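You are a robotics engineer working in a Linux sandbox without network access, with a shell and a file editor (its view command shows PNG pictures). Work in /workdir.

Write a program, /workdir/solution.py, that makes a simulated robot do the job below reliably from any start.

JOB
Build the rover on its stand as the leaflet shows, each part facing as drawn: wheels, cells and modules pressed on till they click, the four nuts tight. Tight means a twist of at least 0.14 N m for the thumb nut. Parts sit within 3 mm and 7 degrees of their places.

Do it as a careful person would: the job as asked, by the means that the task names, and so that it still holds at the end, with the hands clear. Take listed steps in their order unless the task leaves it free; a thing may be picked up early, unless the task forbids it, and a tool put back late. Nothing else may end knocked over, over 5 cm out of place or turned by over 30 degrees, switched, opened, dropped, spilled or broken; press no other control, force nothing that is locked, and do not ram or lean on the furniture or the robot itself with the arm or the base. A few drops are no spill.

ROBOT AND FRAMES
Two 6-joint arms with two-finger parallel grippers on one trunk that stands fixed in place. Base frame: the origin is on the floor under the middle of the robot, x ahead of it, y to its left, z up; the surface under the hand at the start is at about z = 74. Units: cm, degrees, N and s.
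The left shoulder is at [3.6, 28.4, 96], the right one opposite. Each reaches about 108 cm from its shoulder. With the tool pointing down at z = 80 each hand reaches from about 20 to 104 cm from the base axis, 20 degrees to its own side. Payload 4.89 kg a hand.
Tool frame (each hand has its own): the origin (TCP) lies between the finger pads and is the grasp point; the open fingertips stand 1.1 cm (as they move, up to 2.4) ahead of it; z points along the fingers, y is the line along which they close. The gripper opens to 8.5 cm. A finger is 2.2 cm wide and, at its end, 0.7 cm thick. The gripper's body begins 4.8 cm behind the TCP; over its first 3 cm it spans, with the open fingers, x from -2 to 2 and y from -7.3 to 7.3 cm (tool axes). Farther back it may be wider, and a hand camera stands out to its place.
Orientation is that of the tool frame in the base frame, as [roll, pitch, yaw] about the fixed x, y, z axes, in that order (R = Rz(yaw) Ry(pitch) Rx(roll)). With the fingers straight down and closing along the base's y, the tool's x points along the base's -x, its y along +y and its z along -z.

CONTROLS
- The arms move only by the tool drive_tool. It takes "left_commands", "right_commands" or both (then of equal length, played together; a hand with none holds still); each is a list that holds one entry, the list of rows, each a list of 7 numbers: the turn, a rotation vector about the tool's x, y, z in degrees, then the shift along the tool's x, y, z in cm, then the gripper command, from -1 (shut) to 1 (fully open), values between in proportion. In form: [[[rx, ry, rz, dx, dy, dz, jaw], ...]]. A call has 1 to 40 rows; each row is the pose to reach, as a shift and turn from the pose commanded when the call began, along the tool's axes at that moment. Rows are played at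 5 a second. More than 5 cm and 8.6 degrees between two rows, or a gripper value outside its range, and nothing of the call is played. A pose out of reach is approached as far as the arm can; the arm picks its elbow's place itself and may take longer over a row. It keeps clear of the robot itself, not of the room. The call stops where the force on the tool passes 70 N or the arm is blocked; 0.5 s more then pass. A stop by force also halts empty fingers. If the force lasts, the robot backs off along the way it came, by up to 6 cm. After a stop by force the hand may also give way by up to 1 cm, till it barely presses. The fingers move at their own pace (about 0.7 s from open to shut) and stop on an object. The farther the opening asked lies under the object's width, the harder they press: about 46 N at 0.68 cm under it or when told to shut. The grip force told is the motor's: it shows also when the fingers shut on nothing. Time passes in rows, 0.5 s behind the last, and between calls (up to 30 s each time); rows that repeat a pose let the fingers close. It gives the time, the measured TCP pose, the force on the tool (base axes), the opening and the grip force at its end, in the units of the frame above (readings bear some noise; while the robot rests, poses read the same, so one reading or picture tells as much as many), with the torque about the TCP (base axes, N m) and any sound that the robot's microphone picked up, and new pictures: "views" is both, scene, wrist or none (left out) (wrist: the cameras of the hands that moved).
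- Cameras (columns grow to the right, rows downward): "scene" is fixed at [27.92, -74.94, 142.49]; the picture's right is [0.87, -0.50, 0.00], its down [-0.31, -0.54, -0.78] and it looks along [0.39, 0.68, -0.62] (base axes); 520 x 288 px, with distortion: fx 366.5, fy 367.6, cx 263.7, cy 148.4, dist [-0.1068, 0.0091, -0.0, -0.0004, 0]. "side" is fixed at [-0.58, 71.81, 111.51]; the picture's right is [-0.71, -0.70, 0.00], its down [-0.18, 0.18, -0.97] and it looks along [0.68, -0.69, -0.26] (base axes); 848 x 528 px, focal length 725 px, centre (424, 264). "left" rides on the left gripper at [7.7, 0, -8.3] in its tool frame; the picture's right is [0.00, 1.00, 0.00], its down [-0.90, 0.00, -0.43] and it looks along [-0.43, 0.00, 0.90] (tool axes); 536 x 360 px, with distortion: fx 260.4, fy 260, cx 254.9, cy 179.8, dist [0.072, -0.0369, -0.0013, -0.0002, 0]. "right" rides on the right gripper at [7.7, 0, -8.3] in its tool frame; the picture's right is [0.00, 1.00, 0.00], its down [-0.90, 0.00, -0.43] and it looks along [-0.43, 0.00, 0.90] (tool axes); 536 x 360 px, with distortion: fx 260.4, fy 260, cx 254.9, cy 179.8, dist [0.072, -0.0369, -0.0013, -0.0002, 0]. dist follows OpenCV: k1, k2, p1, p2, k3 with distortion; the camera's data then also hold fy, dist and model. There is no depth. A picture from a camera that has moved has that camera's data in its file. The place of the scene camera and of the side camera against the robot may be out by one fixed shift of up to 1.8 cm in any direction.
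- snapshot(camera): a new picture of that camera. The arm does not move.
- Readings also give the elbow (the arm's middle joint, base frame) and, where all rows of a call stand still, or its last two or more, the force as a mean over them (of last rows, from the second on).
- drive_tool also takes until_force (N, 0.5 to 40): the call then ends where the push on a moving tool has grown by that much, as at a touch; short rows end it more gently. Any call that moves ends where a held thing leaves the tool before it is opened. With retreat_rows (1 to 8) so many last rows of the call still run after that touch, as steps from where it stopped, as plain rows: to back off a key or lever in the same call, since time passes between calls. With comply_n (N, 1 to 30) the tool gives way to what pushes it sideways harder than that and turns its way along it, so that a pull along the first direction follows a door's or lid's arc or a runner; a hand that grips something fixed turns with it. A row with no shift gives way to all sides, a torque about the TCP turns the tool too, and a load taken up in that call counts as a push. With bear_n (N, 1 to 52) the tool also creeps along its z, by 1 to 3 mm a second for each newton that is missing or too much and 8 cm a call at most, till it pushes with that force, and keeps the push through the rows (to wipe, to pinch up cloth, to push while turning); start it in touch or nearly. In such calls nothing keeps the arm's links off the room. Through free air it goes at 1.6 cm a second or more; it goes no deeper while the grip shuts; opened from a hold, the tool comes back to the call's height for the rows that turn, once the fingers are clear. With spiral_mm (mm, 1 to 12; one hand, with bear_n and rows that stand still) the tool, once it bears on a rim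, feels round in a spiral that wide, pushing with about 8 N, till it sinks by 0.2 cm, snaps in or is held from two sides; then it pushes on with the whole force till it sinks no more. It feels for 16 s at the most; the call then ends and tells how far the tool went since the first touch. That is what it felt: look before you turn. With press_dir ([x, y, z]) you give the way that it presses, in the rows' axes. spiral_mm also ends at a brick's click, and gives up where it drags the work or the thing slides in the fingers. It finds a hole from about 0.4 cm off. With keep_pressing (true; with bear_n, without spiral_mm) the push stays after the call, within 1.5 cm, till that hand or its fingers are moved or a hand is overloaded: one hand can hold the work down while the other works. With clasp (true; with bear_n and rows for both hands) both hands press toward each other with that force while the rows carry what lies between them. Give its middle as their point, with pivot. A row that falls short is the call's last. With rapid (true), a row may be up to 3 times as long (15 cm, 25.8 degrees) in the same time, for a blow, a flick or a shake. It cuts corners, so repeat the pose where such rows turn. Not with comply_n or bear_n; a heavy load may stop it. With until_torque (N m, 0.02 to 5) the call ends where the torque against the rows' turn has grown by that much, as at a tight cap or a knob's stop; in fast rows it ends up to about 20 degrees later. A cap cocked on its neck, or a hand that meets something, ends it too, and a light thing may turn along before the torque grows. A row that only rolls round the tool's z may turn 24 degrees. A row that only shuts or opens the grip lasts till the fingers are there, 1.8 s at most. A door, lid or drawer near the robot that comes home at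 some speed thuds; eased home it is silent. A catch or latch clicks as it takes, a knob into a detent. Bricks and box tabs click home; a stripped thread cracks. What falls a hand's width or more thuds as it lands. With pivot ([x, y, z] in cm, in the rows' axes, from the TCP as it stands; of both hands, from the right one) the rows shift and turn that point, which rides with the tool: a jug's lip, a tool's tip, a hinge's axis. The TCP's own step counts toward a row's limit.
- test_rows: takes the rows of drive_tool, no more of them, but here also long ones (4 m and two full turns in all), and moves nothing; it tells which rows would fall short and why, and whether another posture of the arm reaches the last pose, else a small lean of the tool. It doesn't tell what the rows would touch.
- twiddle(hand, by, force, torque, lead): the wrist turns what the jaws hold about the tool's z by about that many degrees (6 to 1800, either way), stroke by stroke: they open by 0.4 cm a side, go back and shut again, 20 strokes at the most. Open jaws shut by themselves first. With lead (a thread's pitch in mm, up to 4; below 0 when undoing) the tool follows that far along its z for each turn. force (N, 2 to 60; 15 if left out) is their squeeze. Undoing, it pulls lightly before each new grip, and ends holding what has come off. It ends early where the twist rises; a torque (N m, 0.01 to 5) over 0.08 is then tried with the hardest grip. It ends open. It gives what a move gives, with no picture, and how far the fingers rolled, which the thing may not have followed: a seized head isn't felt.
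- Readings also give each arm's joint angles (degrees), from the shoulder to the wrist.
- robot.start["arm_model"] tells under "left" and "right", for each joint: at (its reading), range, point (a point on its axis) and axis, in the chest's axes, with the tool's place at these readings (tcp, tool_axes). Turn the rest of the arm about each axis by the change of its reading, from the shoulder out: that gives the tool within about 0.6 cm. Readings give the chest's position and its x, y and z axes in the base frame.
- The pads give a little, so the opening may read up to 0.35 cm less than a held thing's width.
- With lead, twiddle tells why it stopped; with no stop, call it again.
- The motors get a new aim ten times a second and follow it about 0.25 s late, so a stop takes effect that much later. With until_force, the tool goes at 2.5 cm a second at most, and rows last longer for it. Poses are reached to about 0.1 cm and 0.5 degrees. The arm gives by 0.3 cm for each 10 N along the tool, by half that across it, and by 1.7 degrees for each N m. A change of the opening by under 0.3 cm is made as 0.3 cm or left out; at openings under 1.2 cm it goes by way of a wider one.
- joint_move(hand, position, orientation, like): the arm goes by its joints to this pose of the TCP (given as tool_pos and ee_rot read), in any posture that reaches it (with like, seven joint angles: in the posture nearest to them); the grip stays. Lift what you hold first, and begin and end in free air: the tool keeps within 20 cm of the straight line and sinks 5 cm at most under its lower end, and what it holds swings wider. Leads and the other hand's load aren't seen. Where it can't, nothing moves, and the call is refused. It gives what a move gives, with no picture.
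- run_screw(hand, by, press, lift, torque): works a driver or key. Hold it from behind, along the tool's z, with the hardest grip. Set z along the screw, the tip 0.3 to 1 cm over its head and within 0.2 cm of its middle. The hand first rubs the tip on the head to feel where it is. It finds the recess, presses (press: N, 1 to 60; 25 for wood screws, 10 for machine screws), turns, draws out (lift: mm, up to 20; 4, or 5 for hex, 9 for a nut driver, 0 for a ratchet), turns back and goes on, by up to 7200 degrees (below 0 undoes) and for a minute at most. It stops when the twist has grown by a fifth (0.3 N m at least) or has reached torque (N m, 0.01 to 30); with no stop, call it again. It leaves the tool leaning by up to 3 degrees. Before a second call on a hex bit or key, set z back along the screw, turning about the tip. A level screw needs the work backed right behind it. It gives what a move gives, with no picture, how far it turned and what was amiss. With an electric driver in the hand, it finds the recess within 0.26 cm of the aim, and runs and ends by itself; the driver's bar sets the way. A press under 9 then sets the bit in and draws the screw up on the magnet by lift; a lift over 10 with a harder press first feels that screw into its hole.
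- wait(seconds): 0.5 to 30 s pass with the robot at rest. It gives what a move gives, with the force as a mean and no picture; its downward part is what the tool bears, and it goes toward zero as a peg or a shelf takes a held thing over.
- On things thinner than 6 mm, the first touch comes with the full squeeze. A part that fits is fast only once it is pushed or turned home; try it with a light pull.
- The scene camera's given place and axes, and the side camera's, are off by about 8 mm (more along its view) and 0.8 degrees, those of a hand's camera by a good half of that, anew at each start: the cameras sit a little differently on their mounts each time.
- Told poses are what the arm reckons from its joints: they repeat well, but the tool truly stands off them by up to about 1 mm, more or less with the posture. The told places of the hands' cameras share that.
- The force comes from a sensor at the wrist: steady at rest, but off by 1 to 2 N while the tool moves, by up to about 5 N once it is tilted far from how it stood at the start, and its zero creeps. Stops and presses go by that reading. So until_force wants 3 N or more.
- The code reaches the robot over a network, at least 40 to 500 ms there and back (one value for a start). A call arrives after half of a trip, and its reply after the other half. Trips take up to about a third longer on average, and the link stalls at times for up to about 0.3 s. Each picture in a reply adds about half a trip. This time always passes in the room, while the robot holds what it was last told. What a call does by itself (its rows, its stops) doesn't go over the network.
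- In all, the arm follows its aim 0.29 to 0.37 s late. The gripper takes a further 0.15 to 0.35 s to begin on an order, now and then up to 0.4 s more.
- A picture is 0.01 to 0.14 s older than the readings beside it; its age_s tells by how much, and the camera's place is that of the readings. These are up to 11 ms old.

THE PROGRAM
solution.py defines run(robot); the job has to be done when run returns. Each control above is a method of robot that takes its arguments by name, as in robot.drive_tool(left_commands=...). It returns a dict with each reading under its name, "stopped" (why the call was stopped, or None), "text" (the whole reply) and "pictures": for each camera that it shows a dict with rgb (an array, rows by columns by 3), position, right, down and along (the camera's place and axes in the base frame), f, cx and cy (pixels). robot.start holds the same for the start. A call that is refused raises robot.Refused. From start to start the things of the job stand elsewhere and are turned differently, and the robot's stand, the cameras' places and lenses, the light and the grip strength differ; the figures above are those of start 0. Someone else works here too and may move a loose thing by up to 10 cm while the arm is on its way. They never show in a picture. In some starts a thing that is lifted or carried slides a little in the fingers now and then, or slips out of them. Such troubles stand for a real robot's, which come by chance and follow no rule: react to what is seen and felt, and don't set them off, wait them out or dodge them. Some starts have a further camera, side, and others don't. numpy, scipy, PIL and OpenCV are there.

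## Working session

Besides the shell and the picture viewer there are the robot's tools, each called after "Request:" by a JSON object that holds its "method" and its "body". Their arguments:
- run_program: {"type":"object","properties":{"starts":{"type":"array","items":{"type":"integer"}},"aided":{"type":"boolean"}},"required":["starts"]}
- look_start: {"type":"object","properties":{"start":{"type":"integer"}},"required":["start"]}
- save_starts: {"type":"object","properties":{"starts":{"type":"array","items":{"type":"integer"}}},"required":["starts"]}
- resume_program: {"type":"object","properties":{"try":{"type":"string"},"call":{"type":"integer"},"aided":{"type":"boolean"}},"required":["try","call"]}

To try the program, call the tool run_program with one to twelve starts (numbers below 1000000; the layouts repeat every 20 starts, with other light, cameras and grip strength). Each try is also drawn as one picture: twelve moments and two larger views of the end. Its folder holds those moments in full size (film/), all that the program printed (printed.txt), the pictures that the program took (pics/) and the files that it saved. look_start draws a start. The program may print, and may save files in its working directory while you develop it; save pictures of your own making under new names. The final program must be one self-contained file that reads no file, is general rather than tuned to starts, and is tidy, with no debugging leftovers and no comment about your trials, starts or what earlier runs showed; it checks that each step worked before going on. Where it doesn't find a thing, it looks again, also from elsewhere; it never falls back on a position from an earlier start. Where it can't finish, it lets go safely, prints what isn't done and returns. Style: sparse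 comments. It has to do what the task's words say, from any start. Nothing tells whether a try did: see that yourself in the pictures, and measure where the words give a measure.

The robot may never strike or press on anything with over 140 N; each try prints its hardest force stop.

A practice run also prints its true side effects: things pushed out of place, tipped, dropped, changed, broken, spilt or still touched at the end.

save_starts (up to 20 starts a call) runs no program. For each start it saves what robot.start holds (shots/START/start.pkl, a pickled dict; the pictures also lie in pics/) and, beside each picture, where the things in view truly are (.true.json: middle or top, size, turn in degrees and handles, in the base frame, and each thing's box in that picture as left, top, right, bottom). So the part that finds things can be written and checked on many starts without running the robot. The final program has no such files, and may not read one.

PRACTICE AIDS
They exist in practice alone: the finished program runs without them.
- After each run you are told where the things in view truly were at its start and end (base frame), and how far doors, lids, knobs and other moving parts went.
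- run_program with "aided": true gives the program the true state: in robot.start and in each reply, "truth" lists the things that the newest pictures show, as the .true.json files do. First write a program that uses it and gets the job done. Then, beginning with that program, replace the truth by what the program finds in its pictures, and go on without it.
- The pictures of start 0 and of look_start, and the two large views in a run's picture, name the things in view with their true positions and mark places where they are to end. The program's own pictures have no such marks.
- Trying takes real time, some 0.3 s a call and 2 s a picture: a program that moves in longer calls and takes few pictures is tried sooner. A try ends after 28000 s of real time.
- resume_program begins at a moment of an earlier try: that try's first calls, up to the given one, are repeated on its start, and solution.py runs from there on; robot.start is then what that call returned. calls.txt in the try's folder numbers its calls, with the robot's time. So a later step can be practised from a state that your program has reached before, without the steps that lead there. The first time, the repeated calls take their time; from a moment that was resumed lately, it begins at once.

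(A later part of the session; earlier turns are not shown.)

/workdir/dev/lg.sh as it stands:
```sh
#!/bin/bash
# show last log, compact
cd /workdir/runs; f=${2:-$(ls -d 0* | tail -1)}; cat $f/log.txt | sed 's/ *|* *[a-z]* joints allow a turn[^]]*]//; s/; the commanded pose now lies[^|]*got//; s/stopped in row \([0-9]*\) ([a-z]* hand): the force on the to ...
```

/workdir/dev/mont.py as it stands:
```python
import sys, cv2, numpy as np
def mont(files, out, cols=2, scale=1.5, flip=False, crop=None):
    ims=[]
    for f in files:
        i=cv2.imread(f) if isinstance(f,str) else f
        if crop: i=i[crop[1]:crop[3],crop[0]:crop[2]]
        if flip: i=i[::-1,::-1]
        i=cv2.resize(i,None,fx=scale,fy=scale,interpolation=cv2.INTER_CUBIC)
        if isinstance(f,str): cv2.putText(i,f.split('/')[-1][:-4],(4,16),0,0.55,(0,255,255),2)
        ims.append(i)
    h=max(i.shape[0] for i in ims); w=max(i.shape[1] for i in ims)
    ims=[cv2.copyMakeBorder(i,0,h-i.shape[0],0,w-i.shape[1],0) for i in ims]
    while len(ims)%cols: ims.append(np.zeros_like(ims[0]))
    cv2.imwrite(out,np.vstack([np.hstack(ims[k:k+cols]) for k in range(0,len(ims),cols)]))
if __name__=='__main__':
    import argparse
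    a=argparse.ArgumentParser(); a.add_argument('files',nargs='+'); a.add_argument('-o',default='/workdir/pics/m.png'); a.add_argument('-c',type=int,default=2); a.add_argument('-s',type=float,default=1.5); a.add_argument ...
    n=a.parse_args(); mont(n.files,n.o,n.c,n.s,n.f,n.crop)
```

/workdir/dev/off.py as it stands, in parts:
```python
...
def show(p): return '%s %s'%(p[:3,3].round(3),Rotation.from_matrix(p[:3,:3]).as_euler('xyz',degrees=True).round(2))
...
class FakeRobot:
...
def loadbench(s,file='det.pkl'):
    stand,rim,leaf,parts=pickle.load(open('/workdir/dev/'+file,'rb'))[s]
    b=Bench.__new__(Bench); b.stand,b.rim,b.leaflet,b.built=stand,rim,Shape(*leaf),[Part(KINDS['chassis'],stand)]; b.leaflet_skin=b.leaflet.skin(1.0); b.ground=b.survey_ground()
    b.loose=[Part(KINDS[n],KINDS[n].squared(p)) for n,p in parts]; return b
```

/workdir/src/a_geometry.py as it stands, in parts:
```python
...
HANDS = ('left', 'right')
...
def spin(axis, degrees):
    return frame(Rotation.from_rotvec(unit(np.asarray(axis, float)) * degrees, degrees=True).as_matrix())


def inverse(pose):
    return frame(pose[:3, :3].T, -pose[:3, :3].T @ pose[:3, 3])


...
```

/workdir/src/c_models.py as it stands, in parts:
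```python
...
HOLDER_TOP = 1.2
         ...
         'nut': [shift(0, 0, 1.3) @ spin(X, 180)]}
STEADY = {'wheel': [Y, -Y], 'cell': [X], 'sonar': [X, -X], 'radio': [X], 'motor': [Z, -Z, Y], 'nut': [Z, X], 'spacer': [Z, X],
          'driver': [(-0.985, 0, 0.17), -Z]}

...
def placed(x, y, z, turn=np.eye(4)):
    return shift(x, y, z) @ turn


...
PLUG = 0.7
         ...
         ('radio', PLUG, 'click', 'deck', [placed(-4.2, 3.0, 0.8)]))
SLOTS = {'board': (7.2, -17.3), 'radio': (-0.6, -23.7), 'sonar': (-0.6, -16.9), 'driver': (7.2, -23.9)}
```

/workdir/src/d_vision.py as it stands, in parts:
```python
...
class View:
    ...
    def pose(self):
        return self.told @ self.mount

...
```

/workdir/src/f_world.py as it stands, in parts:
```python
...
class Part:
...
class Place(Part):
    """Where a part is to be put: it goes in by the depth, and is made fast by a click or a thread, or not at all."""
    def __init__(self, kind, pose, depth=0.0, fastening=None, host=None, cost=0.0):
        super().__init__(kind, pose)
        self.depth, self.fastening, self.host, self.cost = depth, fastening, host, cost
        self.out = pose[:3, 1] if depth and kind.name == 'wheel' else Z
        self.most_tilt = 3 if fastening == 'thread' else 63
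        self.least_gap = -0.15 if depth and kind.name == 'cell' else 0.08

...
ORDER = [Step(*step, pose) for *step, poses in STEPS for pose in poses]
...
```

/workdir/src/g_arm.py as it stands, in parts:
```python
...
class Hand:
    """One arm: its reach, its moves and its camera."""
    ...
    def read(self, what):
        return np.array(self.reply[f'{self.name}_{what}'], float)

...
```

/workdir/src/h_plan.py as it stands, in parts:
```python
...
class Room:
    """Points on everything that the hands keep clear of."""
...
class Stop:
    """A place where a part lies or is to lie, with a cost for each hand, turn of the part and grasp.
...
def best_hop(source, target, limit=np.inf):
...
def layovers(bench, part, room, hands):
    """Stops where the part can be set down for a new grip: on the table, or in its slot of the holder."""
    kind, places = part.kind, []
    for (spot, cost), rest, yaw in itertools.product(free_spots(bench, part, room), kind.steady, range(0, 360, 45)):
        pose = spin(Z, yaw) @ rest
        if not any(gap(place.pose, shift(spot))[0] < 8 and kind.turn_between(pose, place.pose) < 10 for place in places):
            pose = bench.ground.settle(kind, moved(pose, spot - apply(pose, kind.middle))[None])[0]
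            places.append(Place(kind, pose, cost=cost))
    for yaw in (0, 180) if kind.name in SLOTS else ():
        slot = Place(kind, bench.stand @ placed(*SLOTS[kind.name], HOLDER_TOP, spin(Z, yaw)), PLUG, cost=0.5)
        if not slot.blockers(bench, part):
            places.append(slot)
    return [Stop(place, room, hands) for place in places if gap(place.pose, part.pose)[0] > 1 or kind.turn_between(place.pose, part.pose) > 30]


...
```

View /workdir/pics/m.png

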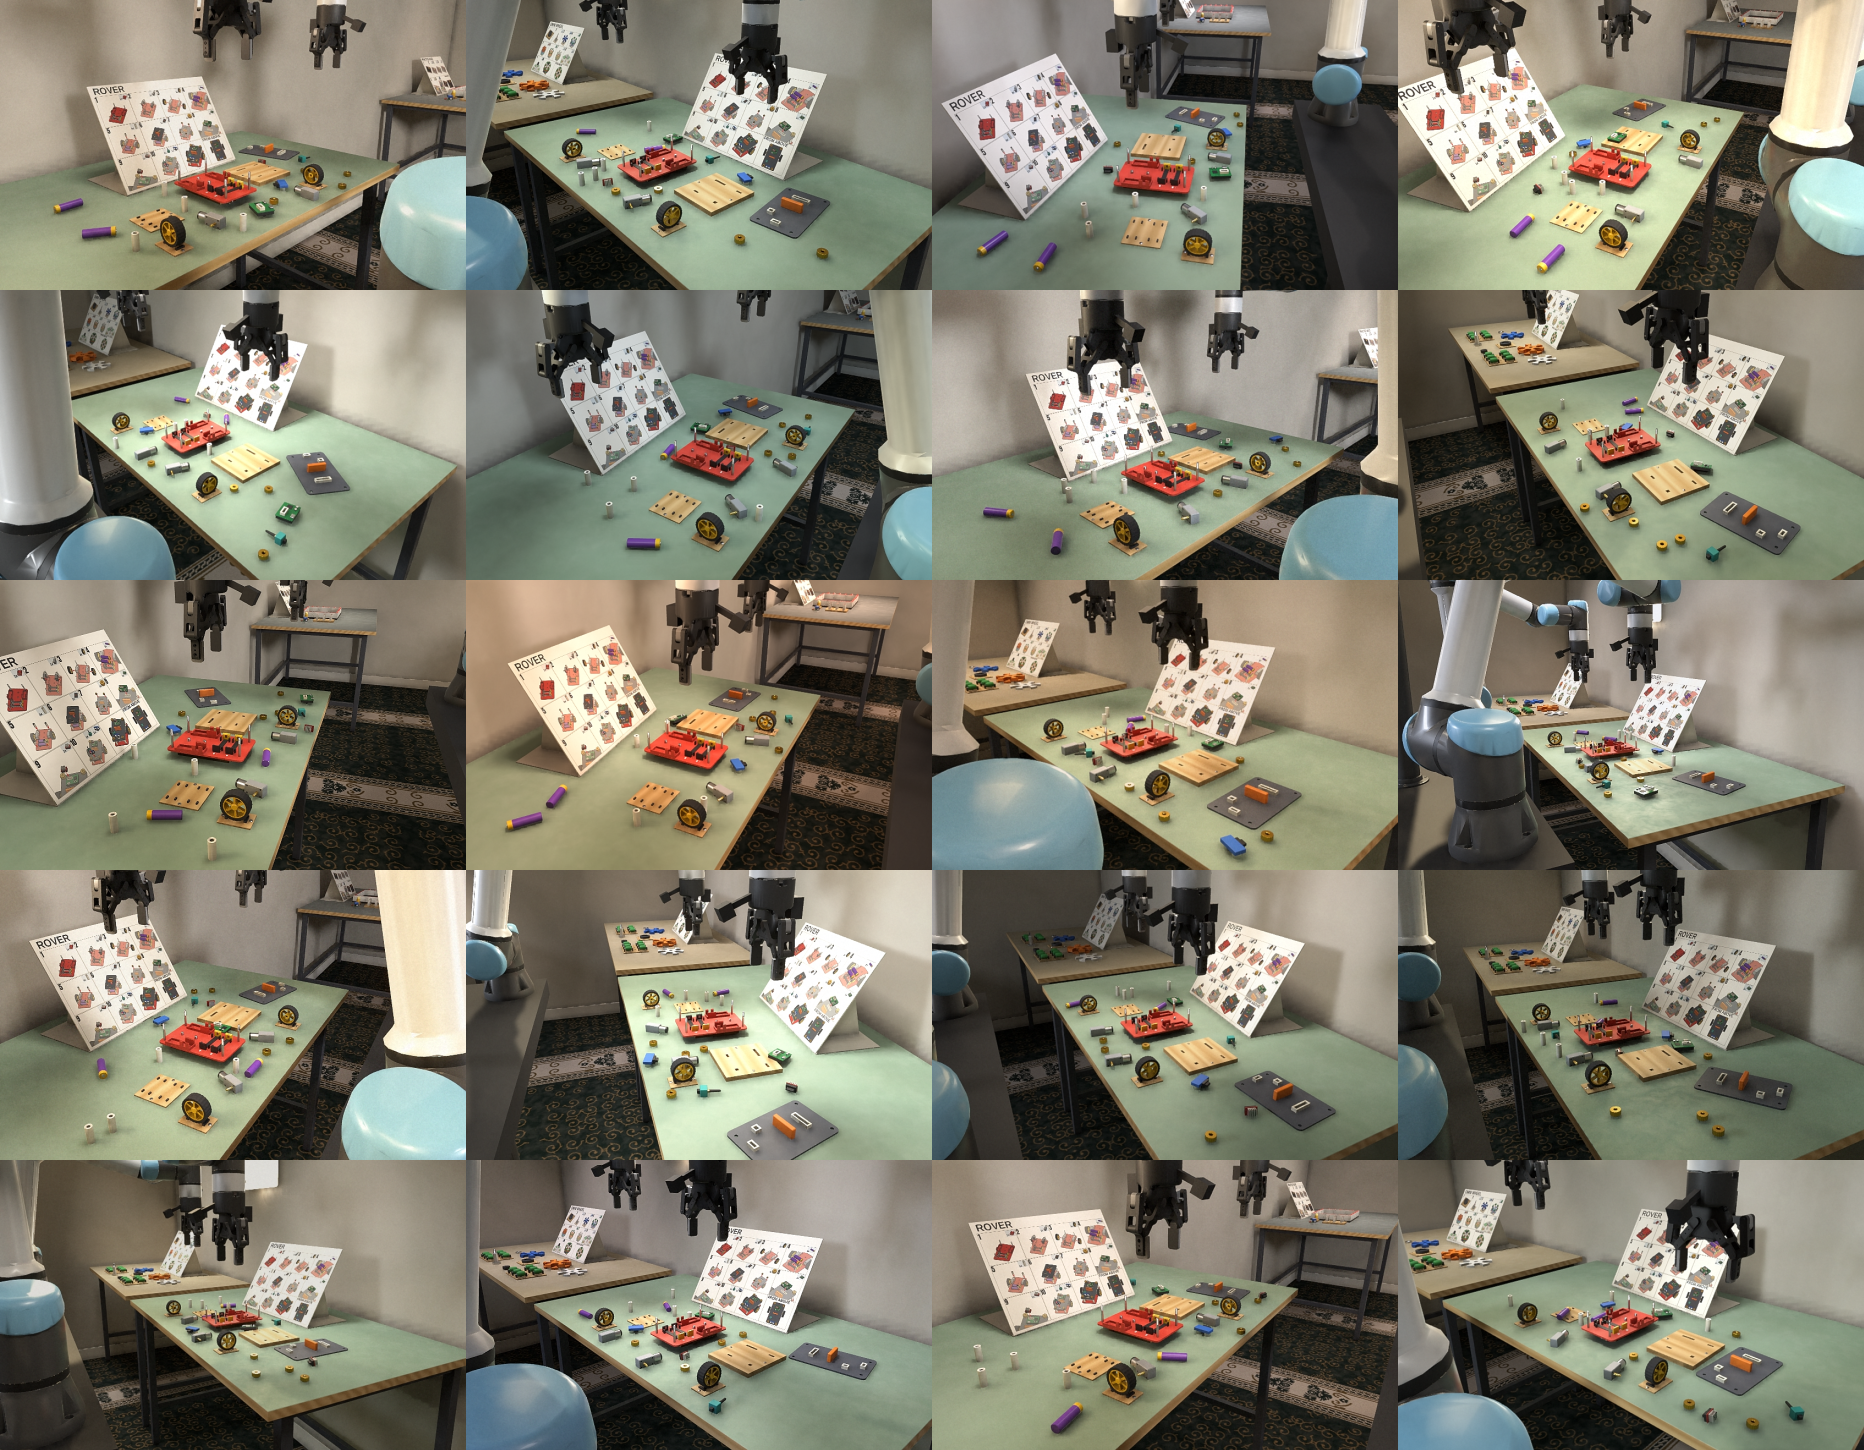

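```bash
cd /workdir && dev/lg.sh 'drive_tool [0-9]+ t[^|]*$|until_force[^|]*$' 016_start13 | cut -c1-230 | head -120
```

```text
[320 0s] ==== SEAT 15 board
[320 0s] plan board [ 76.864 -12.828 74.995] [ 7.41 -5.61 126.05] right 1.09 [ 77.284 -12.835 77.567] [ 174.34 -7.38 -143.22] -> [69.76 8.082 84.039] [179.96 -0.11 90.75] seat
[324 7s] inspected board d[ 0.023 -0.055 0.049] r[-0.29 -0.24 -0.09] [ 76.887 -12.883 75.043] [ 7.4 -5.24 125.97] 0.53 [2.54 0.53 0.38]
[324 7s] plan board [ 76.887 -12.883 75.043] [ 7.4 -5.24 125.97] right 0.98 [ 77.26 -12.878 77.386] [ 174.72 -7.36 -143.35] -> [69.76 8.083 83.804] [179.96 -0.11 90.75] seat
[326 10s] regrasp fit d[-0.005 0.006 -0.017] r[ 0.01 -0.09 0.07]
[327 12s] at grasp d[-0.021 0.042 0.02 ] r[ 0. -0.23 0. ]
[329 15s] hold [-0.007 0.005 2.417] [-179.86 0.07 89.95] pre d[-0.027 0.031 -0.005] r[ 0.05 -0.05 0.05] free d[-0.031 -0. 0.026] r[-0.01 -0.01 -0.01] 0.47
[332 29s] review d[ 0.027 0.013 -0.04 ] r[-0.04 0.25 0.08] aside 0.014 0.46 0.47
[332 29s] realign d[ 0.021 -0.06 0. ] r[0. 0.02 0.01] 0.38
[333 38s] above left 1.00 F -0.1 d[-0. -0.046 1.003] r[ 0.12 0.15 -0.01]
[334 49s] mouth left 0.74 F 6.0 d[0.02 0.004 0.743] r[ 0.22 0.05 -0.01]
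[337 108s] r drive_tool 3 {'bear_n': 9, 'spiral_mm': 3, 'press_dir': [0.00038638441630161507, 0.0009092073519708313, 0.9999995120244155]} t738 [69.7 7.77 84.49] F [0.3 2.1 0.5] T [-0.07 0.07 0. ] w 4.22 g 37.9 | the right tool wen
[337 108s] spiral left 0.64 F 0.8 d[-0.08 -0.266 0.643] r[ 1.03 -0.24 0.09]
[338 119s] home left 0.63 F 13.7 d[0.03 0.05 0.633] r[-0.07 -0.25 0.19]
[339 127s] press left 0.60 F 17.1 d[0.04 0.05 0.603] r[-0.07 -0.35 0.19]
[340 135s] press left 0.60 F 21.3 d[0.07 0.06 0.603] r[-0.17 -0.35 0.19]
[341 142s] press left 0.58 F 24.9 d[0.08 0.07 0.583] r[-0.17 -0.45 0.19]
[342 151s] r drive_tool 4 t748 [69.81 7.89 83.92] F [-3.1 0.9 20.6] T [-0.03 0.13 0.03] w 4.22 g 39.0 | heard: snap
[342 151s] press left 0.07 F 20.9 d[0.11 0.12 0.073] r[ 0.03 -0.35 0.19]
[344 161s] eased left 0.07 F -0.5 d[0.08 0.1 0.073] r[ 0.02 -0.15 0.09]
[350 174s] realign d[-0.015 -0.045 0. ] r[-0.01 0. -0.65] 0.52
[350 175s] CHECK board d[-0. -0.022 0.073] r[ 0.15 -0.37 0.63] [ 4.8 -0.022 0.873] [ 0.15 -0.37 0.63] 0.57 True
[350 175s] SAVED 350 board
[350 175s] ==== SEAT 16 driver
[350 176s] plan driver [ 73.23 -25.802 74.823] [-16.06 80.49 26.59] right 4.27 [ 74.522 -24.497 76.815] [-176.77 -35.82 -139.45] -> [68.68 8.773 85.237] [ 179.83 45.06 -179.42] seat
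[355 186s] SETBACK it is no longer where it was
[355 186s] plan driver [ 77.838 -20.576 74.901] [ -7.69 -81.56 -131.2 ] right 5.9 [ 79.128 -19.502 76.99 ] [-178.79 21.63 41.64] -> [68.534 8.771 85.075] [-179.76 -60.06 0.49] seat
[359 193s] inspected driver d[ 0.051 0.033 -0.047] r[133.88 114.78 26.93] [ 77.888 -20.543 74.854] [-2.19 80.98 37.98] 0.57 [2.38 0.57 0.46]
[359 194s] plan driver [ 77.888 -20.543 74.854] [-2.19 80.98 37.98] right 5.38 [ 79.068 -19.534 76.695] [179.63 20.99 40.01] -> [68.781 8.775 84.932] [-179.76 -60.06 0.49] seat
[361 197s] regrasp fit d[ 0.003 -0.008 -0.029] r[0.25 0.02 0.05]
[362 199s] at grasp d[-0.011 -0.011 -0.03 ] r[-0.28 -0.03 -0.05]
[364 201s] hold [-0.762 0.007 2.27 ] [-179.71 -59.1 -0.38] pre d[ 0.007 0.015 -0.002] r[-0.05 0.74 -0. ] free d[ 0.093 0.002 -0.111] r[ 0.01 0.32 -0.01] 0.37
[369 229s] review d[-0.121 -0.005 0.127] r[-0.04 2.27 -0.08] aside 0.045 0.24 0.37
[369 229s] realign d[-0.02 -0.009 0.001] r[-0. -0. 0.12] 0.51
[370 237s] above left 0.95 F 2.5 d[ 0.001 -0.005 0.949] r[-0.01 -0.14 0.13]
[371 245s] mouth left 0.90 F 12.2 d[0.011 0.005 0.899] r[ 0.05 -0.74 0.12]
[374 332s] r drive_tool 3 {'bear_n': 9, 'spiral_mm': 3, 'press_dir': [-0.8585807237375803, 0.002796046309944818, 0.5126707744266876]} t843 [68.92 8.61 85.69] F [1.1 2. 6.2] T [ 0.16 -0.55 0.14] w 2.58 g 39.5 | the right tool went 
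[374 332s] spiral left 0.76 F 7.7 d[ 0.141 -0.165 0.759] r[ 0.23 -0.73 4.78]
[375 347s] home left 0.66 F 22.3 d[-0.04 0.13 0.659] r[ 0.24 -0.94 -0.73]
[376 354s] press left 0.65 F 25.9 d[-0.04 0.14 0.649] r[ 0.14 -1.04 -0.81]
[377 360s] press left 0.58 F 28.7 d[-0.1 0.14 0.579] r[ 0.29 -1.24 -0.75]
[378 367s] press left 0.37 F 28.8 d[-0.14 0.16 0.369] r[ 0.39 -1.25 -0.87]
[379 374s] press left 0.33 F 32.5 d[-0.16 0.15 0.329] r[ 0.53 -1.45 -0.81]
[380 380s] press left -0.08 F 31.4 d[-0.14 0.16 -0.081] r[ 0.39 -1.34 -0.77]
[381 387s] press left -0.14 F 35.4 d[-0.16 0.16 -0.141] r[ 0.29 -1.54 -0.75]
[382 394s] press left -0.15 F 40.3 d[-0.17 0.15 -0.151] r[ 0.29 -1.74 -0.75]
[383 401s] press left -0.16 F 44.0 d[-0.17 0.16 -0.161] r[ 0.14 -1.84 -0.91]
[384 408s] press left -0.17 F 47.9 d[-0.18 0.16 -0.171] r[ 0.14 -2.04 -0.9 ]
[385 416s] press left -0.19 F 53.2 d[-0.19 0.16 -0.191] r[ 0.08 -2.24 -0.99]
[387 430s] eased left -0.05 F 8.6 d[-0.16 0.15 -0.051] r[-0.11 0.16 -0.74]
[395 449s] realign d[ 0.241 -0.017 0.001] r[-0. 0. -0.75] 0.3
[395 449s] CHECK driver d[ 0.07 -0.018 0.425] r[-1.84 -6.47 -0.54] [0.67 0.883 2.085] [-1.82 -6.47 -0.43] 0.45 True
[395 449s] SAVED 395 driver
[395 449s] ==== SEAT 17 sonar
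[395 450s] plan sonar [46.336 -5.806 75.166] [-51.11 -89.36 30.99] left 2.35 [43.566 -4.777 76.692] [-179.3 44.59 160.38] -> [59.096 7.997 84.396] [179.85 -44.99 179.58] seat
[401 460s] inspected sonar d[0.014 0.01 0.038] r[ 0.33 -0.58 0.32] [46.35 -5.796 75.204] [166.69 -89.97 173.52] 0.67 [2.89 0.67 0. ]
[401 460s] plan sonar [46.35 -5.796 75.204] [166.69 -89.97 173.52] left 2.36 [44.022 -4.958 76.783] [179.99 45.02 160.2 ] -> [59.17 7.997 83.904] [179.85 -44.99 179.58] seat
[403 463s] regrasp fit d[ 0.002 0. -0.005] r[-0.03 -0.09 -0.03]
[404 465s] at grasp d[-0.022 -0.024 0.026] r[0.17 0.27 0.39]
[406 467s] hold [-0.706 0.008 2.89 ] [ 179.89 47.16 -179.88] pre d[-0.063 -0.028 -0.018] r[-0.1 -1.85 0.11] free d[-0.028 0. -0.019] r[ 0.01 -0.17 -0.04] 0.47
[409 477s] review d[-0.086 0.005 0.119] r[ 0.07 -0.82 -0.08] aside 0.018 0.3 0.47
[409 478s] realign d[-0.173 -0.02 -0. ] r[-0. -0. 0.25] 0.58
[410 487s] above left 1.01 F -0.1 d[ 0.023 -0.036 1.007] r[-0.1 0.15 -0.13]
[411 496s] mouth left 0.61 F 5.7 d[ 0.043 -0.026 0.607] r[-0.17 0.35 -0.06]
[414 605s] l drive_tool 3 {'bear_n': 9, 'spiral_mm': 3, 'press_dir': [-0.7331181693266143, -0.005279212446400049, 0.6800807891117812]} t959 [59.23 7.63 84.43] F [3.9 2.9 7.8] T [0.01 0.4 0.17] w 4.39 g 38.6 | the left tool went si
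[414 605s] spiral left 0.52 F 6.7 d[ 0.173 -0.306 0.517] r[ 0.11 0.05 -0.75]
[415 617s] home left 0.42 F 20.0 d[-0.03 0.03 0.417] r[-0.24 0.55 0.62]
[416 626s] press left 0.34 F 27.3 d[-0.15 0.02 0.337] r[-0.24 1.05 0.62]
[417 637s] l drive_tool 4 t965 [59.08 7.64 83.81] F [-1.7 3.9 22.8] T [0.05 0.71 0.15] w 4.39 g 38.4 | heard: snap
[417 637s] press left -0.10 F 21.7 d[-0.15 0.01 -0.103] r[-0.04 0.85 0.6 ]
[419 649s] eased left -0.07 F 9.4 d[-0.14 0. -0.073] r[-0.03 0.45 0.6 ]
[425 667s] realign d[-0.011 -0.076 -0. ] r[0.01 0.01 1.53] 0.48
[425 667s] CHECK sonar d[-0.013 0.041 0.013] r[ 1.29 2.08 -0.06] [-7.612 0.041 0.813] [ 1.33 2.06 -0.04] 0.22 True
[425 668s] SAVED 425 sonar
[425 668s] ==== SEAT 18 radio
[425 668s] plan radio [ 53.577 -21.433 74.951] [ 54.99 -89.11 111.68] right 3.97 [ 56.048 -21.999 76.444] [-178.56 -59.48 165.43] -> [60.774 9.282 83.981] [180. 30.12 -88.74] seat
[430 677s] inspected radio d[-0.017 -0.001 0.029] r[ 0.82 0.31 -0.04] [ 53.56 -21.434 74.98 ] [ -7.61 -89.98 174.25] 0.52 [2.82 0.52 0.66]
[430 678s] plan radio [ 53.56 -21.434 74.98 ] [ -7.61 -89.98 174.25] right 3.79 [ 56.038 -22.023 76.451] [179.99 -59.98 166.64] -> [60.774 9.282 83.981] [180. 30.12 -88.74] seat
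[432 680s] regrasp fit d[ 0. -0.007 -0.001] r[0. 0. 0.04]
[433 682s] at grasp d[ 0.001 -0.002 -0.011] r[-0.1 0.25 -0.21]
[435 685s] hold [-0.025 -0. 2.948] [-179.93 29.58 0.03] pre d[-0.025 0.011 -0.003] r[-0.15 -0.3 0.23] free d[-0.051 -0.001 0.048] r[ 0.03 -0.48 -0.03] 0.34
[438 696s] review d[-0.063 -0.007 0.093] r[-0.11 1.32 0.09] aside 0.009 0.36 0.34
[438 696s] realign d[-0.043 -0.005 -0. ] r[ 0.01 -0.01 -0.14] 0.36
[439 703s] above left 1.02 F -0.1 d[ 0.012 -0.051 1.025] r[0.09 0.21 0.11]
[440 714s] mouth left 0.61 F 4.9 d[0.022 0.019 0.615] r[0.29 0.21 0.11]
[443 787s] r drive_tool 3 {'bear_n': 9, 'spiral_mm': 3, 'press_dir': [0.49559718111249174, -0.0009150924761121847, 0.8685520114978612]} t1034 [61.03 9.81 84.45] F [-1.7 0.7 -0.5] T [-0.02 -0.09 -0.02] w 2.01 g 38.7 | the right too
[443 787s] spiral left 0.46 F 0.2 d[0.292 0.529 0.465] r[-0.42 0.29 0.36]
[444 801s] home left 0.41 F 11.3 d[-0.02 0.02 0.415] r[0.19 0.04 0.11]
[445 811s] press left 0.36 F 14.5 d[-0.02 0.01 0.365] r[ 0.39 -0.04 0.16]
[446 820s] press left 0.30 F 17.4 d[-0.02 0.03 0.305] r[ 0.49 -0.04 0.16]
[447 829s] r drive_tool 4 t1042 [61.02 9.85 83.96] F [-6.8 -2.5 15.8] T [0.08 0.01 0.07] w 2.01 g 38.6 | heard: snap
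[447 829s] press left -0.03 F 16.5 d[-0.01 0.04 -0.025] r[ 0.29 -0.13 0.21]
[449 843s] eased left -0.01 F 0.0 d[-0.02 0.06 -0.005] r[-0.01 -0.14 0.01]
[455 858s] realign d[ 0.14 0.319 -0. ] r[-0. -0.02 -2.49] 0.5
[455 858s] CHECK radio d[-0.03 0.045 -0.094] r[0.09 0.27 2.63] [-4.231 3.044 0.706] [0.09 0.27 2.63] 0.41 True
[455 858s] SAVED 455 radio
```

```bash
cd /workdir && grep -h -E 'heard|twiddle' runs/01[0-5]*/log.txt | cut -c1-420 | head -30; tail -5 runs/016_start13/calls.txt | cut -c1-200
```

```text
[114 135s]    r drive_tool 3  t240 [66.57  0.72 78.68] F [ -7.9 -27.1   6.3] T [-0.13  0.11  0.13] w 5.58 g 38.3 right joints allow a turn about the tool's z of: [240.0, -110.0] | heard: snap
[142 116s]    l drive_tool 3  t302 [66.53 15.23 79.18] F [-1.7 31.6  5.1] T [ 0.29  0.21 -0.02] w 5.58 g 38.1 left joints allow a turn about the tool's z of: [90.0, -250.0] | heard: snap
[166 78s]    l drive_tool 6  t352 [62.62  7.88 79.59] F [0.4 0.6 6.2] T [-0.03  0.22  0.  ] w 1.84 g 38.9 left joints allow a turn about the tool's z of: [100.0, -240.0] | heard: snap
[166 28s]    l drive_tool 6  t352 [62.65  7.91 79.67] F [-1.2  0.9  5.5] T [-0.01  0.14  0.04] w 1.84 g 38.8 left joints allow a turn about the tool's z of: [100.0, -240.0] | heard: snap
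[191 60s]    l drive_tool 6  t406 [59.45  8.   79.67] F [0.5 1.1 6.1] T [-0.05  0.29  0.02] w 1.84 g 39.0 left joints allow a turn about the tool's z of: [280.0, -60.0] | heard: snap
[340 361s]    l twiddle  {'hand': 'left', 'by': 360, 'force': 20, 'torque': 0.2, 'lead': 1.0} t768 [73.4  12.59 84.01] F [ 1.5 -0.9  1.4] T [0.11 0.24 0.03] w 3.23 g 0.0 fingers rolled: 360.0 | strokes: 4
[340 361s]     twiddle left 0.49 F 0.6 d[ 0.027 -0.093  0.49 ] r[ 0.08  0.4  -0.45]
[342 445s]    l twiddle  {'hand': 'left', 'by': 360, 'force': 20, 'torque': 0.2, 'lead': 1.0} t798 [73.39 12.65 83.92] F [ 0.9 -0.6  2.2] T [0.07 0.16 0.03] w 3.23 g 0.0 fingers rolled: 360.0 | strokes: 4
[342 445s]     twiddle left 0.40 F 1.4 d[ 0.017 -0.033  0.4  ] r[-0.49  0.96 -0.14]
[344 601s]    l twiddle  {'hand': 'left', 'by': 720, 'force': 20, 'torque': 0.2, 'lead': 1.0} t853 [73.45 12.53 83.78] F [1.6 0.  1.7] T [-0.01  0.24  0.02] w 3.23 g 0.1 fingers rolled: 720.0 | strokes: 6
[344 601s]     twiddle left 0.26 F 0.9 d[ 0.077 -0.153  0.26 ] r[-0.13  0.76  0.06]
[346 766s]    l twiddle  {'hand': 'left', 'by': 1440, 'force': 20, 'torque': 0.2, 'lead': 1.0} t914 [73.56 12.44 83.51] F [1.4 0.6 1. ] T [-0.1   0.23  0.04] w 3.23 g 0.1 fingers rolled: 711.0 | strokes: 7 | stopped: the twist at the wrist rose to the torque asked for
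[346 766s]     twiddle left -0.01 F 0.2 d[ 0.187 -0.243 -0.01 ] r[ -0.21   0.85 -15.44]
[348 793s]    l twiddle  {'hand': 'left', 'by': 1440, 'force': 20, 'torque': 0.2, 'lead': 1.0} t928 [73.65 12.35 83.53] F [ 0.9 -0.1  0.8] T [0.   0.16 0.04] w 3.23 g 0.0 fingers rolled: 0.0 | strokes: 2 | stopped: the twist at the wrist rose to the torque asked for
[348 793s]     twiddle left 0.01 F 0.0 d[ 0.277 -0.333  0.01 ] r[  0.     0.78 -19.94]
451 1050.7 s drive_tool
452 1054.7 s drive_tool
453 1055.2 s snapshot
454 1059.1 s drive_tool
455 1059.5 s snapshot
```

```bash
cd /workdir && cat dev/sv.py; grep -n ' look ' runs/016_start13/log.txt | tr '\n' ' ' | sed 's/[0-9]*:\[\([0-9]*\) [0-9]*s\] look/\1/g'; ls runs/003_start0 runs/004_start0 | head -80 | tr '\n' ' '
```

```text
"""sv.py run v1 v2 ... [-r radius] [-c cx cy]: show views upright"""
from off import *
import argparse
a=argparse.ArgumentParser(); a.add_argument('run'); a.add_argument('v',nargs='+',type=int); a.add_argument('-r',type=float,default=130); a.add_argument('-c',type=float,nargs=2,default=(255,225)); a.add_argument('-s',type=int,default=400); a.add_argument('-n',type=int,default=4); n=a.parse_args()
d=glob.glob(f'/workdir/runs/{n.run}*')[0]; ims=[]
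for i in n.v:
    v=loadview(f'{d}/v{i:03d}.pkl'); s=n.s/2/n.r; M=np.array([[-s,0,n.s/2+s*n.c[0]],[0,-s,n.s/2+s*n.c[1]]]); im=cv2.warpAffine(bgr(v),M,(n.s,n.s),flags=cv2.INTER_CUBIC); cv2.putText(im,v.name,(4,14),0,.5,(0,255,255),1); ims.append(im)
mont(ims,'/workdir/pics/m.png',n.n,1)
322 right v109 324 right v110 326 right v111 329 right v112 332 right v113 335 right v114 343 right v115 348 right v116 350 right v117 353 right v118 355 right v119 357 right v120 359 right v121 361 right v122 364 right v123 369 right v124 372 right v125 386 right v126 392 right v127 395 right v128 399 left v129 401 left v130 403 left v131 406 left v132 409 left v133 412 left v134 418 left v135 423 left v136 425 left v137 428 right v138 430 right v139 432 right v140 435 right v141 438 right v142 441 right v143 448 right v144 453 right v145 455 right v146 runs/003_start0: bo0.pkl bo0.png bo1.pkl bo1.png calls.txt de0.pkl de0.png de1.pkl de1.png de2.pkl de2.png dr0.pkl dr0.png dr1.pkl dr1.png dr2.pkl dr2.png dr4.pkl dr4.png film film.png pics printed.txt ra0.pkl ra0.png ra1.pkl ra1.png ra2.pkl ra2.png ra3.pkl ra3.png ra4.pkl ra4.png ra5.pkl ra5.png so0.pkl so0.png so1.pkl so1.png so2.pkl so2.png so3.pkl so3.png so4.pkl so4.png so5.pkl so5.png solution.py wh0.pkl wh0.png wh1.pkl wh1.png  runs/004_start0: calls.txt ch00.pkl ch00.png ch01.pkl ch01.png ch02.pkl ch02.png ch03.pkl ch03.png ch04.pkl ch04.png ch05.pkl ch05.png ch06.pkl ch06.png ch07.pkl ch07.png ch08.pkl ch08.png ch09.pkl ch09.png ch10.pkl ch10.png ch11.pkl ch11.png 
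```

```bash
cd /workdir/dev && OMP_NUM_THREADS=1 python3 sv.py 016 123 124 126 127 128 134 135 137 141 143 145 146 -r 85 -c 255 235 -s 380
```

```text
(no output)
```

View /workdir/pics/m.png

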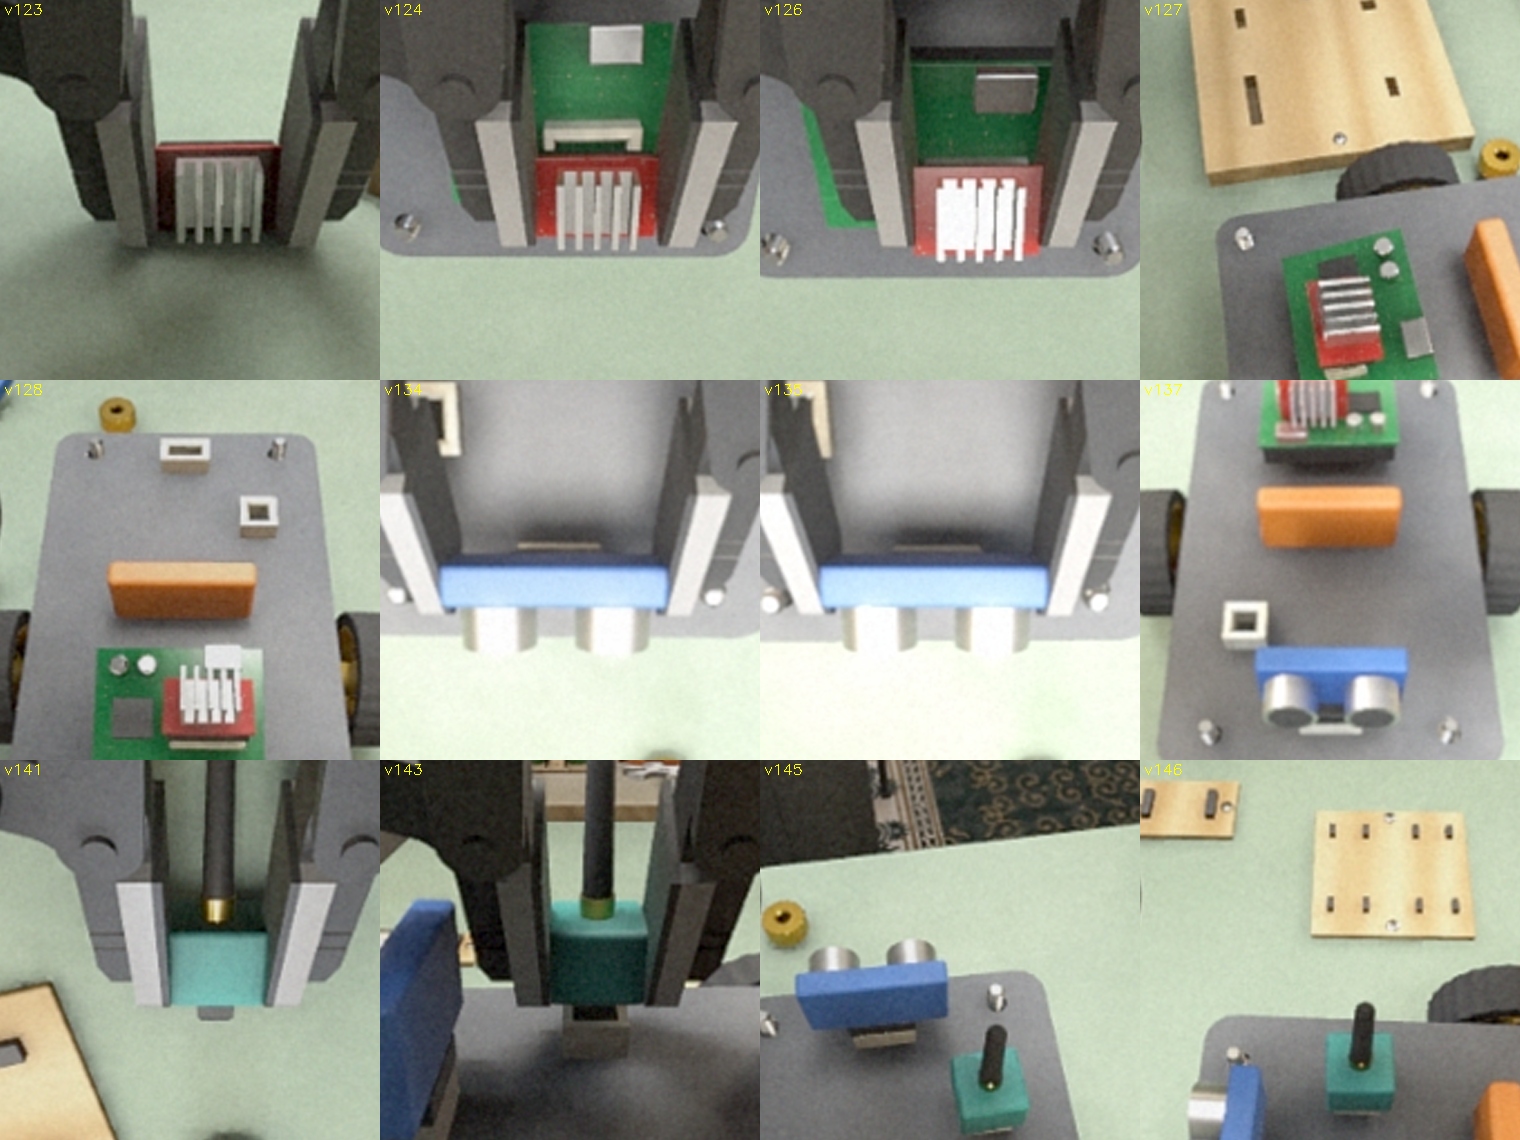

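```bash
cd /workdir && python3 - <<'E'
import re
p='src/c_models.py'; s=open(p).read()
s=s.replace("SLOTS = {'board': (7.2, -17.3), 'radio': (-0.6, -23.7), 'sonar': (-0.6, -16.9), 'driver': (7.2, -23.9)}",
"""WIDE_SLOT = (7.2, -17.3)
SLOTS = {'board': [WIDE_SLOT], 'radio': [(-0.6, -23.7)], 'sonar': [WIDE_SLOT, (-0.6, -16.9)], 'driver': [WIDE_SLOT, (7.2, -23.9)]}""")
s=s.replace("'radio': [X], 'motor'","'radio': [X, Z], 'motor'")
open(p,'w').write(s)
p='src/f_world.py'; s=open(p).read()
s=s.replace("self.most_tilt = 3 if fastening == 'thread' else 63","self.most_tilt = 3 if fastening == 'thread' else 20 if fastening and kind.name in SLOTS else 63")
open(p,'w').write(s)
p='src/h_plan.py'; s=open(p).read()
s=s.replace("""    for yaw in (0, 180) if kind.name in SLOTS else ():
        slot = Place(kind, bench.stand @ placed(*SLOTS[kind.name], HOLDER_TOP, spin(Z, yaw)), PLUG, cost=0.5)
""","""    for (rank, spot), yaw in itertools.product(enumerate(SLOTS.get(kind.name, [])), (0, 180)):
        slot = Place(kind, bench.stand @ placed(*spot, HOLDER_TOP, spin(Z, yaw)), PLUG, cost=0.3 + 0.5 * rank)
""")
open(p,'w').write(s)
E
cd dev; export OMP_NUM_THREADS=1; (python3 t11.py 0 1 2 3 7 > /tmp/a.txt &  python3 t11.py 9 12 13 16 19 > /tmp/b.txt; wait); cat /tmp/a.txt /tmp/b.txt
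```

```text
Traceback (most recent call last):
  File "/workdir/dev/t11.py", line 2, in <module>
    t=time.time(); print({k.name:len(grasps(k)[0]) for k in KINDS.values()},time.time()-t)
                                     ~~~~~~~~~^^^
IndexError: list index out of range
Traceback (most recent call last):
  File "/workdir/dev/t11.py", line 2, in <module>
    t=time.time(); print({k.name:len(grasps(k)[0]) for k in KINDS.values()},time.time()-t)
                                     ~~~~~~~~~^^^
IndexError: list index out of range
```

```bash
cd /workdir/dev; sed -i 's/for k in KINDS.values()},time/for k in KINDS.values() if k.grips},time/' t11.py; export OMP_NUM_THREADS=1; (python3 t11.py 0 1 2 3 7 > /tmp/a.txt &  python3 t11.py 9 12 13 16 19 > /tmp/b.txt; wait); cat /tmp/a.txt /tmp/b.txt
```

```text
{'deck': 56, 'wheel': 280, 'cell': 252, 'sonar': 688, 'radio': 756, 'board': 488, 'motor': 1396, 'nut': 140, 'spacer': 252, 'driver': 1348} 1.9673874378204346
0 spacer l0.5(0/0) 2s, spacer l0.5(0/0) 2s, board l0.2(0/0), driver NONE, sonar l5.3(45/45)slot>r0.8(0/0), radio r5.3(29/59)tab>r0.2(0/0) 11.7
1 motor l5.3(25/45)tab>l0.9(0/0), cell l2.3(15/0), spacer l0.5(0/0) 2s, board l0.2(0/0), driver NONE, sonar r5.5(45/45)slot>r0.7(0/0), radio r7.4(0/0)tab>r4.7(44/45)tab>r0.2(0/0) 12.7
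2 wheel [spacer]r0.3(0/0)tab>r0.3(0/0), spacer l0.5(0/0) 3s, spacer r0.5(0/0) 2s, board l0.2(0/0), driver NONE, sonar l5.4(45/45)slot>l0.7(0/0), radio r5.2(44/45)tab>r0.2(0/0) 12.0
3 motor l5.7(19/45)tab>l0.8(0/0), wheel r1.6(0/14), spacer l0.5(0/0) 4s, spacer r0.5(0/0) 4s, spacer l0.2(3/0) 2s, spacer l0.9(0/0) 6s, board l0.4(0/0), driver NONE 2s, sonar r6.7(0/0)tab>r4.8(44/45)slot>l0.2(0/0), radio r4.9(44/45)tab>l0.2(0/0) 27.3
7 motor l4.6(28/29)tab>r0.8(0/0), wheel [spacer]l0.3(2/0)tab>l0.5(0/0), spacer l0.5(0/0) 2s, board r2.3(6/14), driver NONE, sonar NONE, radio r5.0(44/45)tab>r0.2(0/0) 13.3
{'deck': 56, 'wheel': 280, 'cell': 252, 'sonar': 688, 'radio': 756, 'board': 488, 'motor': 1396, 'nut': 140, 'spacer': 252, 'driver': 1348} 1.9620604515075684
9 motor l12.3(30/60)tab>l6.3(29/59)tab>l0.8(0/0) 2s, spacer r0.5(1/0) 2s, board r0.9(20/0), driver NONE, sonar NONE, radio r4.8(30/59)tab>r0.2(0/0) 12.8
12 motor NONE, wheel [board]l0.5(0/0)tab>l0.3(0/0), spacer l0.5(0/0) 2s, spacer l0.5(1/0) 2s, board l0.1(0/0), driver NONE 2s, sonar r7.2(1/0)tab>r5.0(44/45)slot>r0.2(0/0), radio r5.3(29/59)tab>r0.3(0/0) 17.1
13 spacer l0.5(1/0) 2s, spacer r0.6(1/0) 2s, board r1.1(9/0), driver NONE, sonar r5.3(45/45)slot>r0.7(0/0), radio r5.0(44/45)tab>r0.2(0/0) 12.2
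16 wheel [cell]l0.7(0/0)tab>l0.5(0/0), wheel [board]r1.4(5/14)tab>l0.5(0/0), spacer l0.5(1/0) 2s, board l0.2(0/0), driver NONE, sonar NONE, radio l8.0(2/0)tab>r4.9(44/45)tab>l0.2(0/0) 12.6
19 motor NONE, wheel [spacer]l0.2(0/0)tab>[cell]l4.8(42/45)tab>r0.4(0/0), spacer l0.5(0/0) 2s, board l0.8(0/0), driver NONE, sonar NONE, radio r5.0(44/45)tab>r0.2(0/0) 15.0
```

```bash
cd /workdir && python3 - <<'E'
p='src/c_models.py'; s=open(p).read()
s=s.replace("'driver': [(-0.985, 0, 0.17), -Z]}","'driver': [(-0.985, 0, 0.17), Z, -Z]}")
open(p,'w').write(s)
E
cd dev; cat > t12.py <<'E'
from off import *
s=int(sys.argv[1]); name=sys.argv[2]
b=loadbench(s,'gt.pkl'); R=FakeRobot(s); H=[Hand(R,n) for n in HANDS]
for step in ORDER:
    if step.kind.name==name: break
    seat=step.seat(b); b.built.append(Part(seat.kind,seat.pose)); b.loose.remove(next(p for p in b.loose if p.kind is seat.kind))
seat=step.seat(b); part=next(p for p in b.loose if p.kind is seat.kind); print(show(inverse(b.stand)@part.pose),part.pose[2,:3])
room=Room(b,[part]); src=Stop(Place(part.kind,part.pose),room,H); tgt=Stop(seat,room,H)
print(best_hop(src,src).cost,best_hop(tgt,tgt).cost,best_hop(src,tgt).cost)
for st in layovers(b,part,room,H):
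    a,c=best_hop(src,st).cost,best_hop(st,tgt).cost
    if c<99 or len(sys.argv)>3: print(show(inverse(b.stand)@st.place.pose),round(a,1),round(c,1))
E
export OMP_NUM_THREADS=1; python3 t12.py 7 sonar; python3 t12.py 9 sonar; (python3 t11.py 0 1 2 3 7 > /tmp/a.txt &  python3 t11.py 9 12 13 16 19 > /tmp/b.txt; wait); cat /tmp/a.txt /tmp/b.txt | grep -o 'driver [^,]*'
```

```text
[ 6.309 12.051  1.222] [118.82 -89.25   4.58] [ 1.     0.012 -0.006]
4.436376291830652 0.20535362890596195 inf
[  7.2 -17.3   1.2] [0. 0. 0.] inf 0.2
[  7.2 -17.3   1.2] [  0.   0. 180.] inf 0.7
[ -0.6 -16.9   1.2] [0. 0. 0.] inf 0.2
[ -0.6 -16.9   1.2] [  0.   0. 180.] inf 0.7
[-15.255  -1.477   1.14 ] [128.55 -89.3   93.17] [ 1.     0.01  -0.008]
1.3010035215298883 0.22794007093713695 inf
[  7.2 -17.3   1.2] [0. 0. 0.] inf 0.2
[  7.2 -17.3   1.2] [  0.   0. 180.] inf 0.8
[ -0.6 -16.9   1.2] [0. 0. 0.] inf 0.2
[ -0.6 -16.9   1.2] [  0.   0. 180.] inf 0.7
driver r6.8(50/29)tab>r0.6(0/0)
driver NONE
driver NONE
driver l7.0(5/5)tab>l4.8(20/59)tab>l0.3(0/0)
driver l7.9(10/9)tab>l4.8(20/59)tab>l0.3(0/0)
driver l8.2(5/5)tab>l4.9(20/59)tab>l0.3(0/0)
driver r7.6(11/9)tab>r4.7(20/59)tab>r0.3(0/0) 2s
driver r5.5(36/45)tab>r0.3(0/0)
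driver r6.1(35/45)tab>l0.3(0/0)
driver r5.0(19/59)tab>r0.3(0/0)
```

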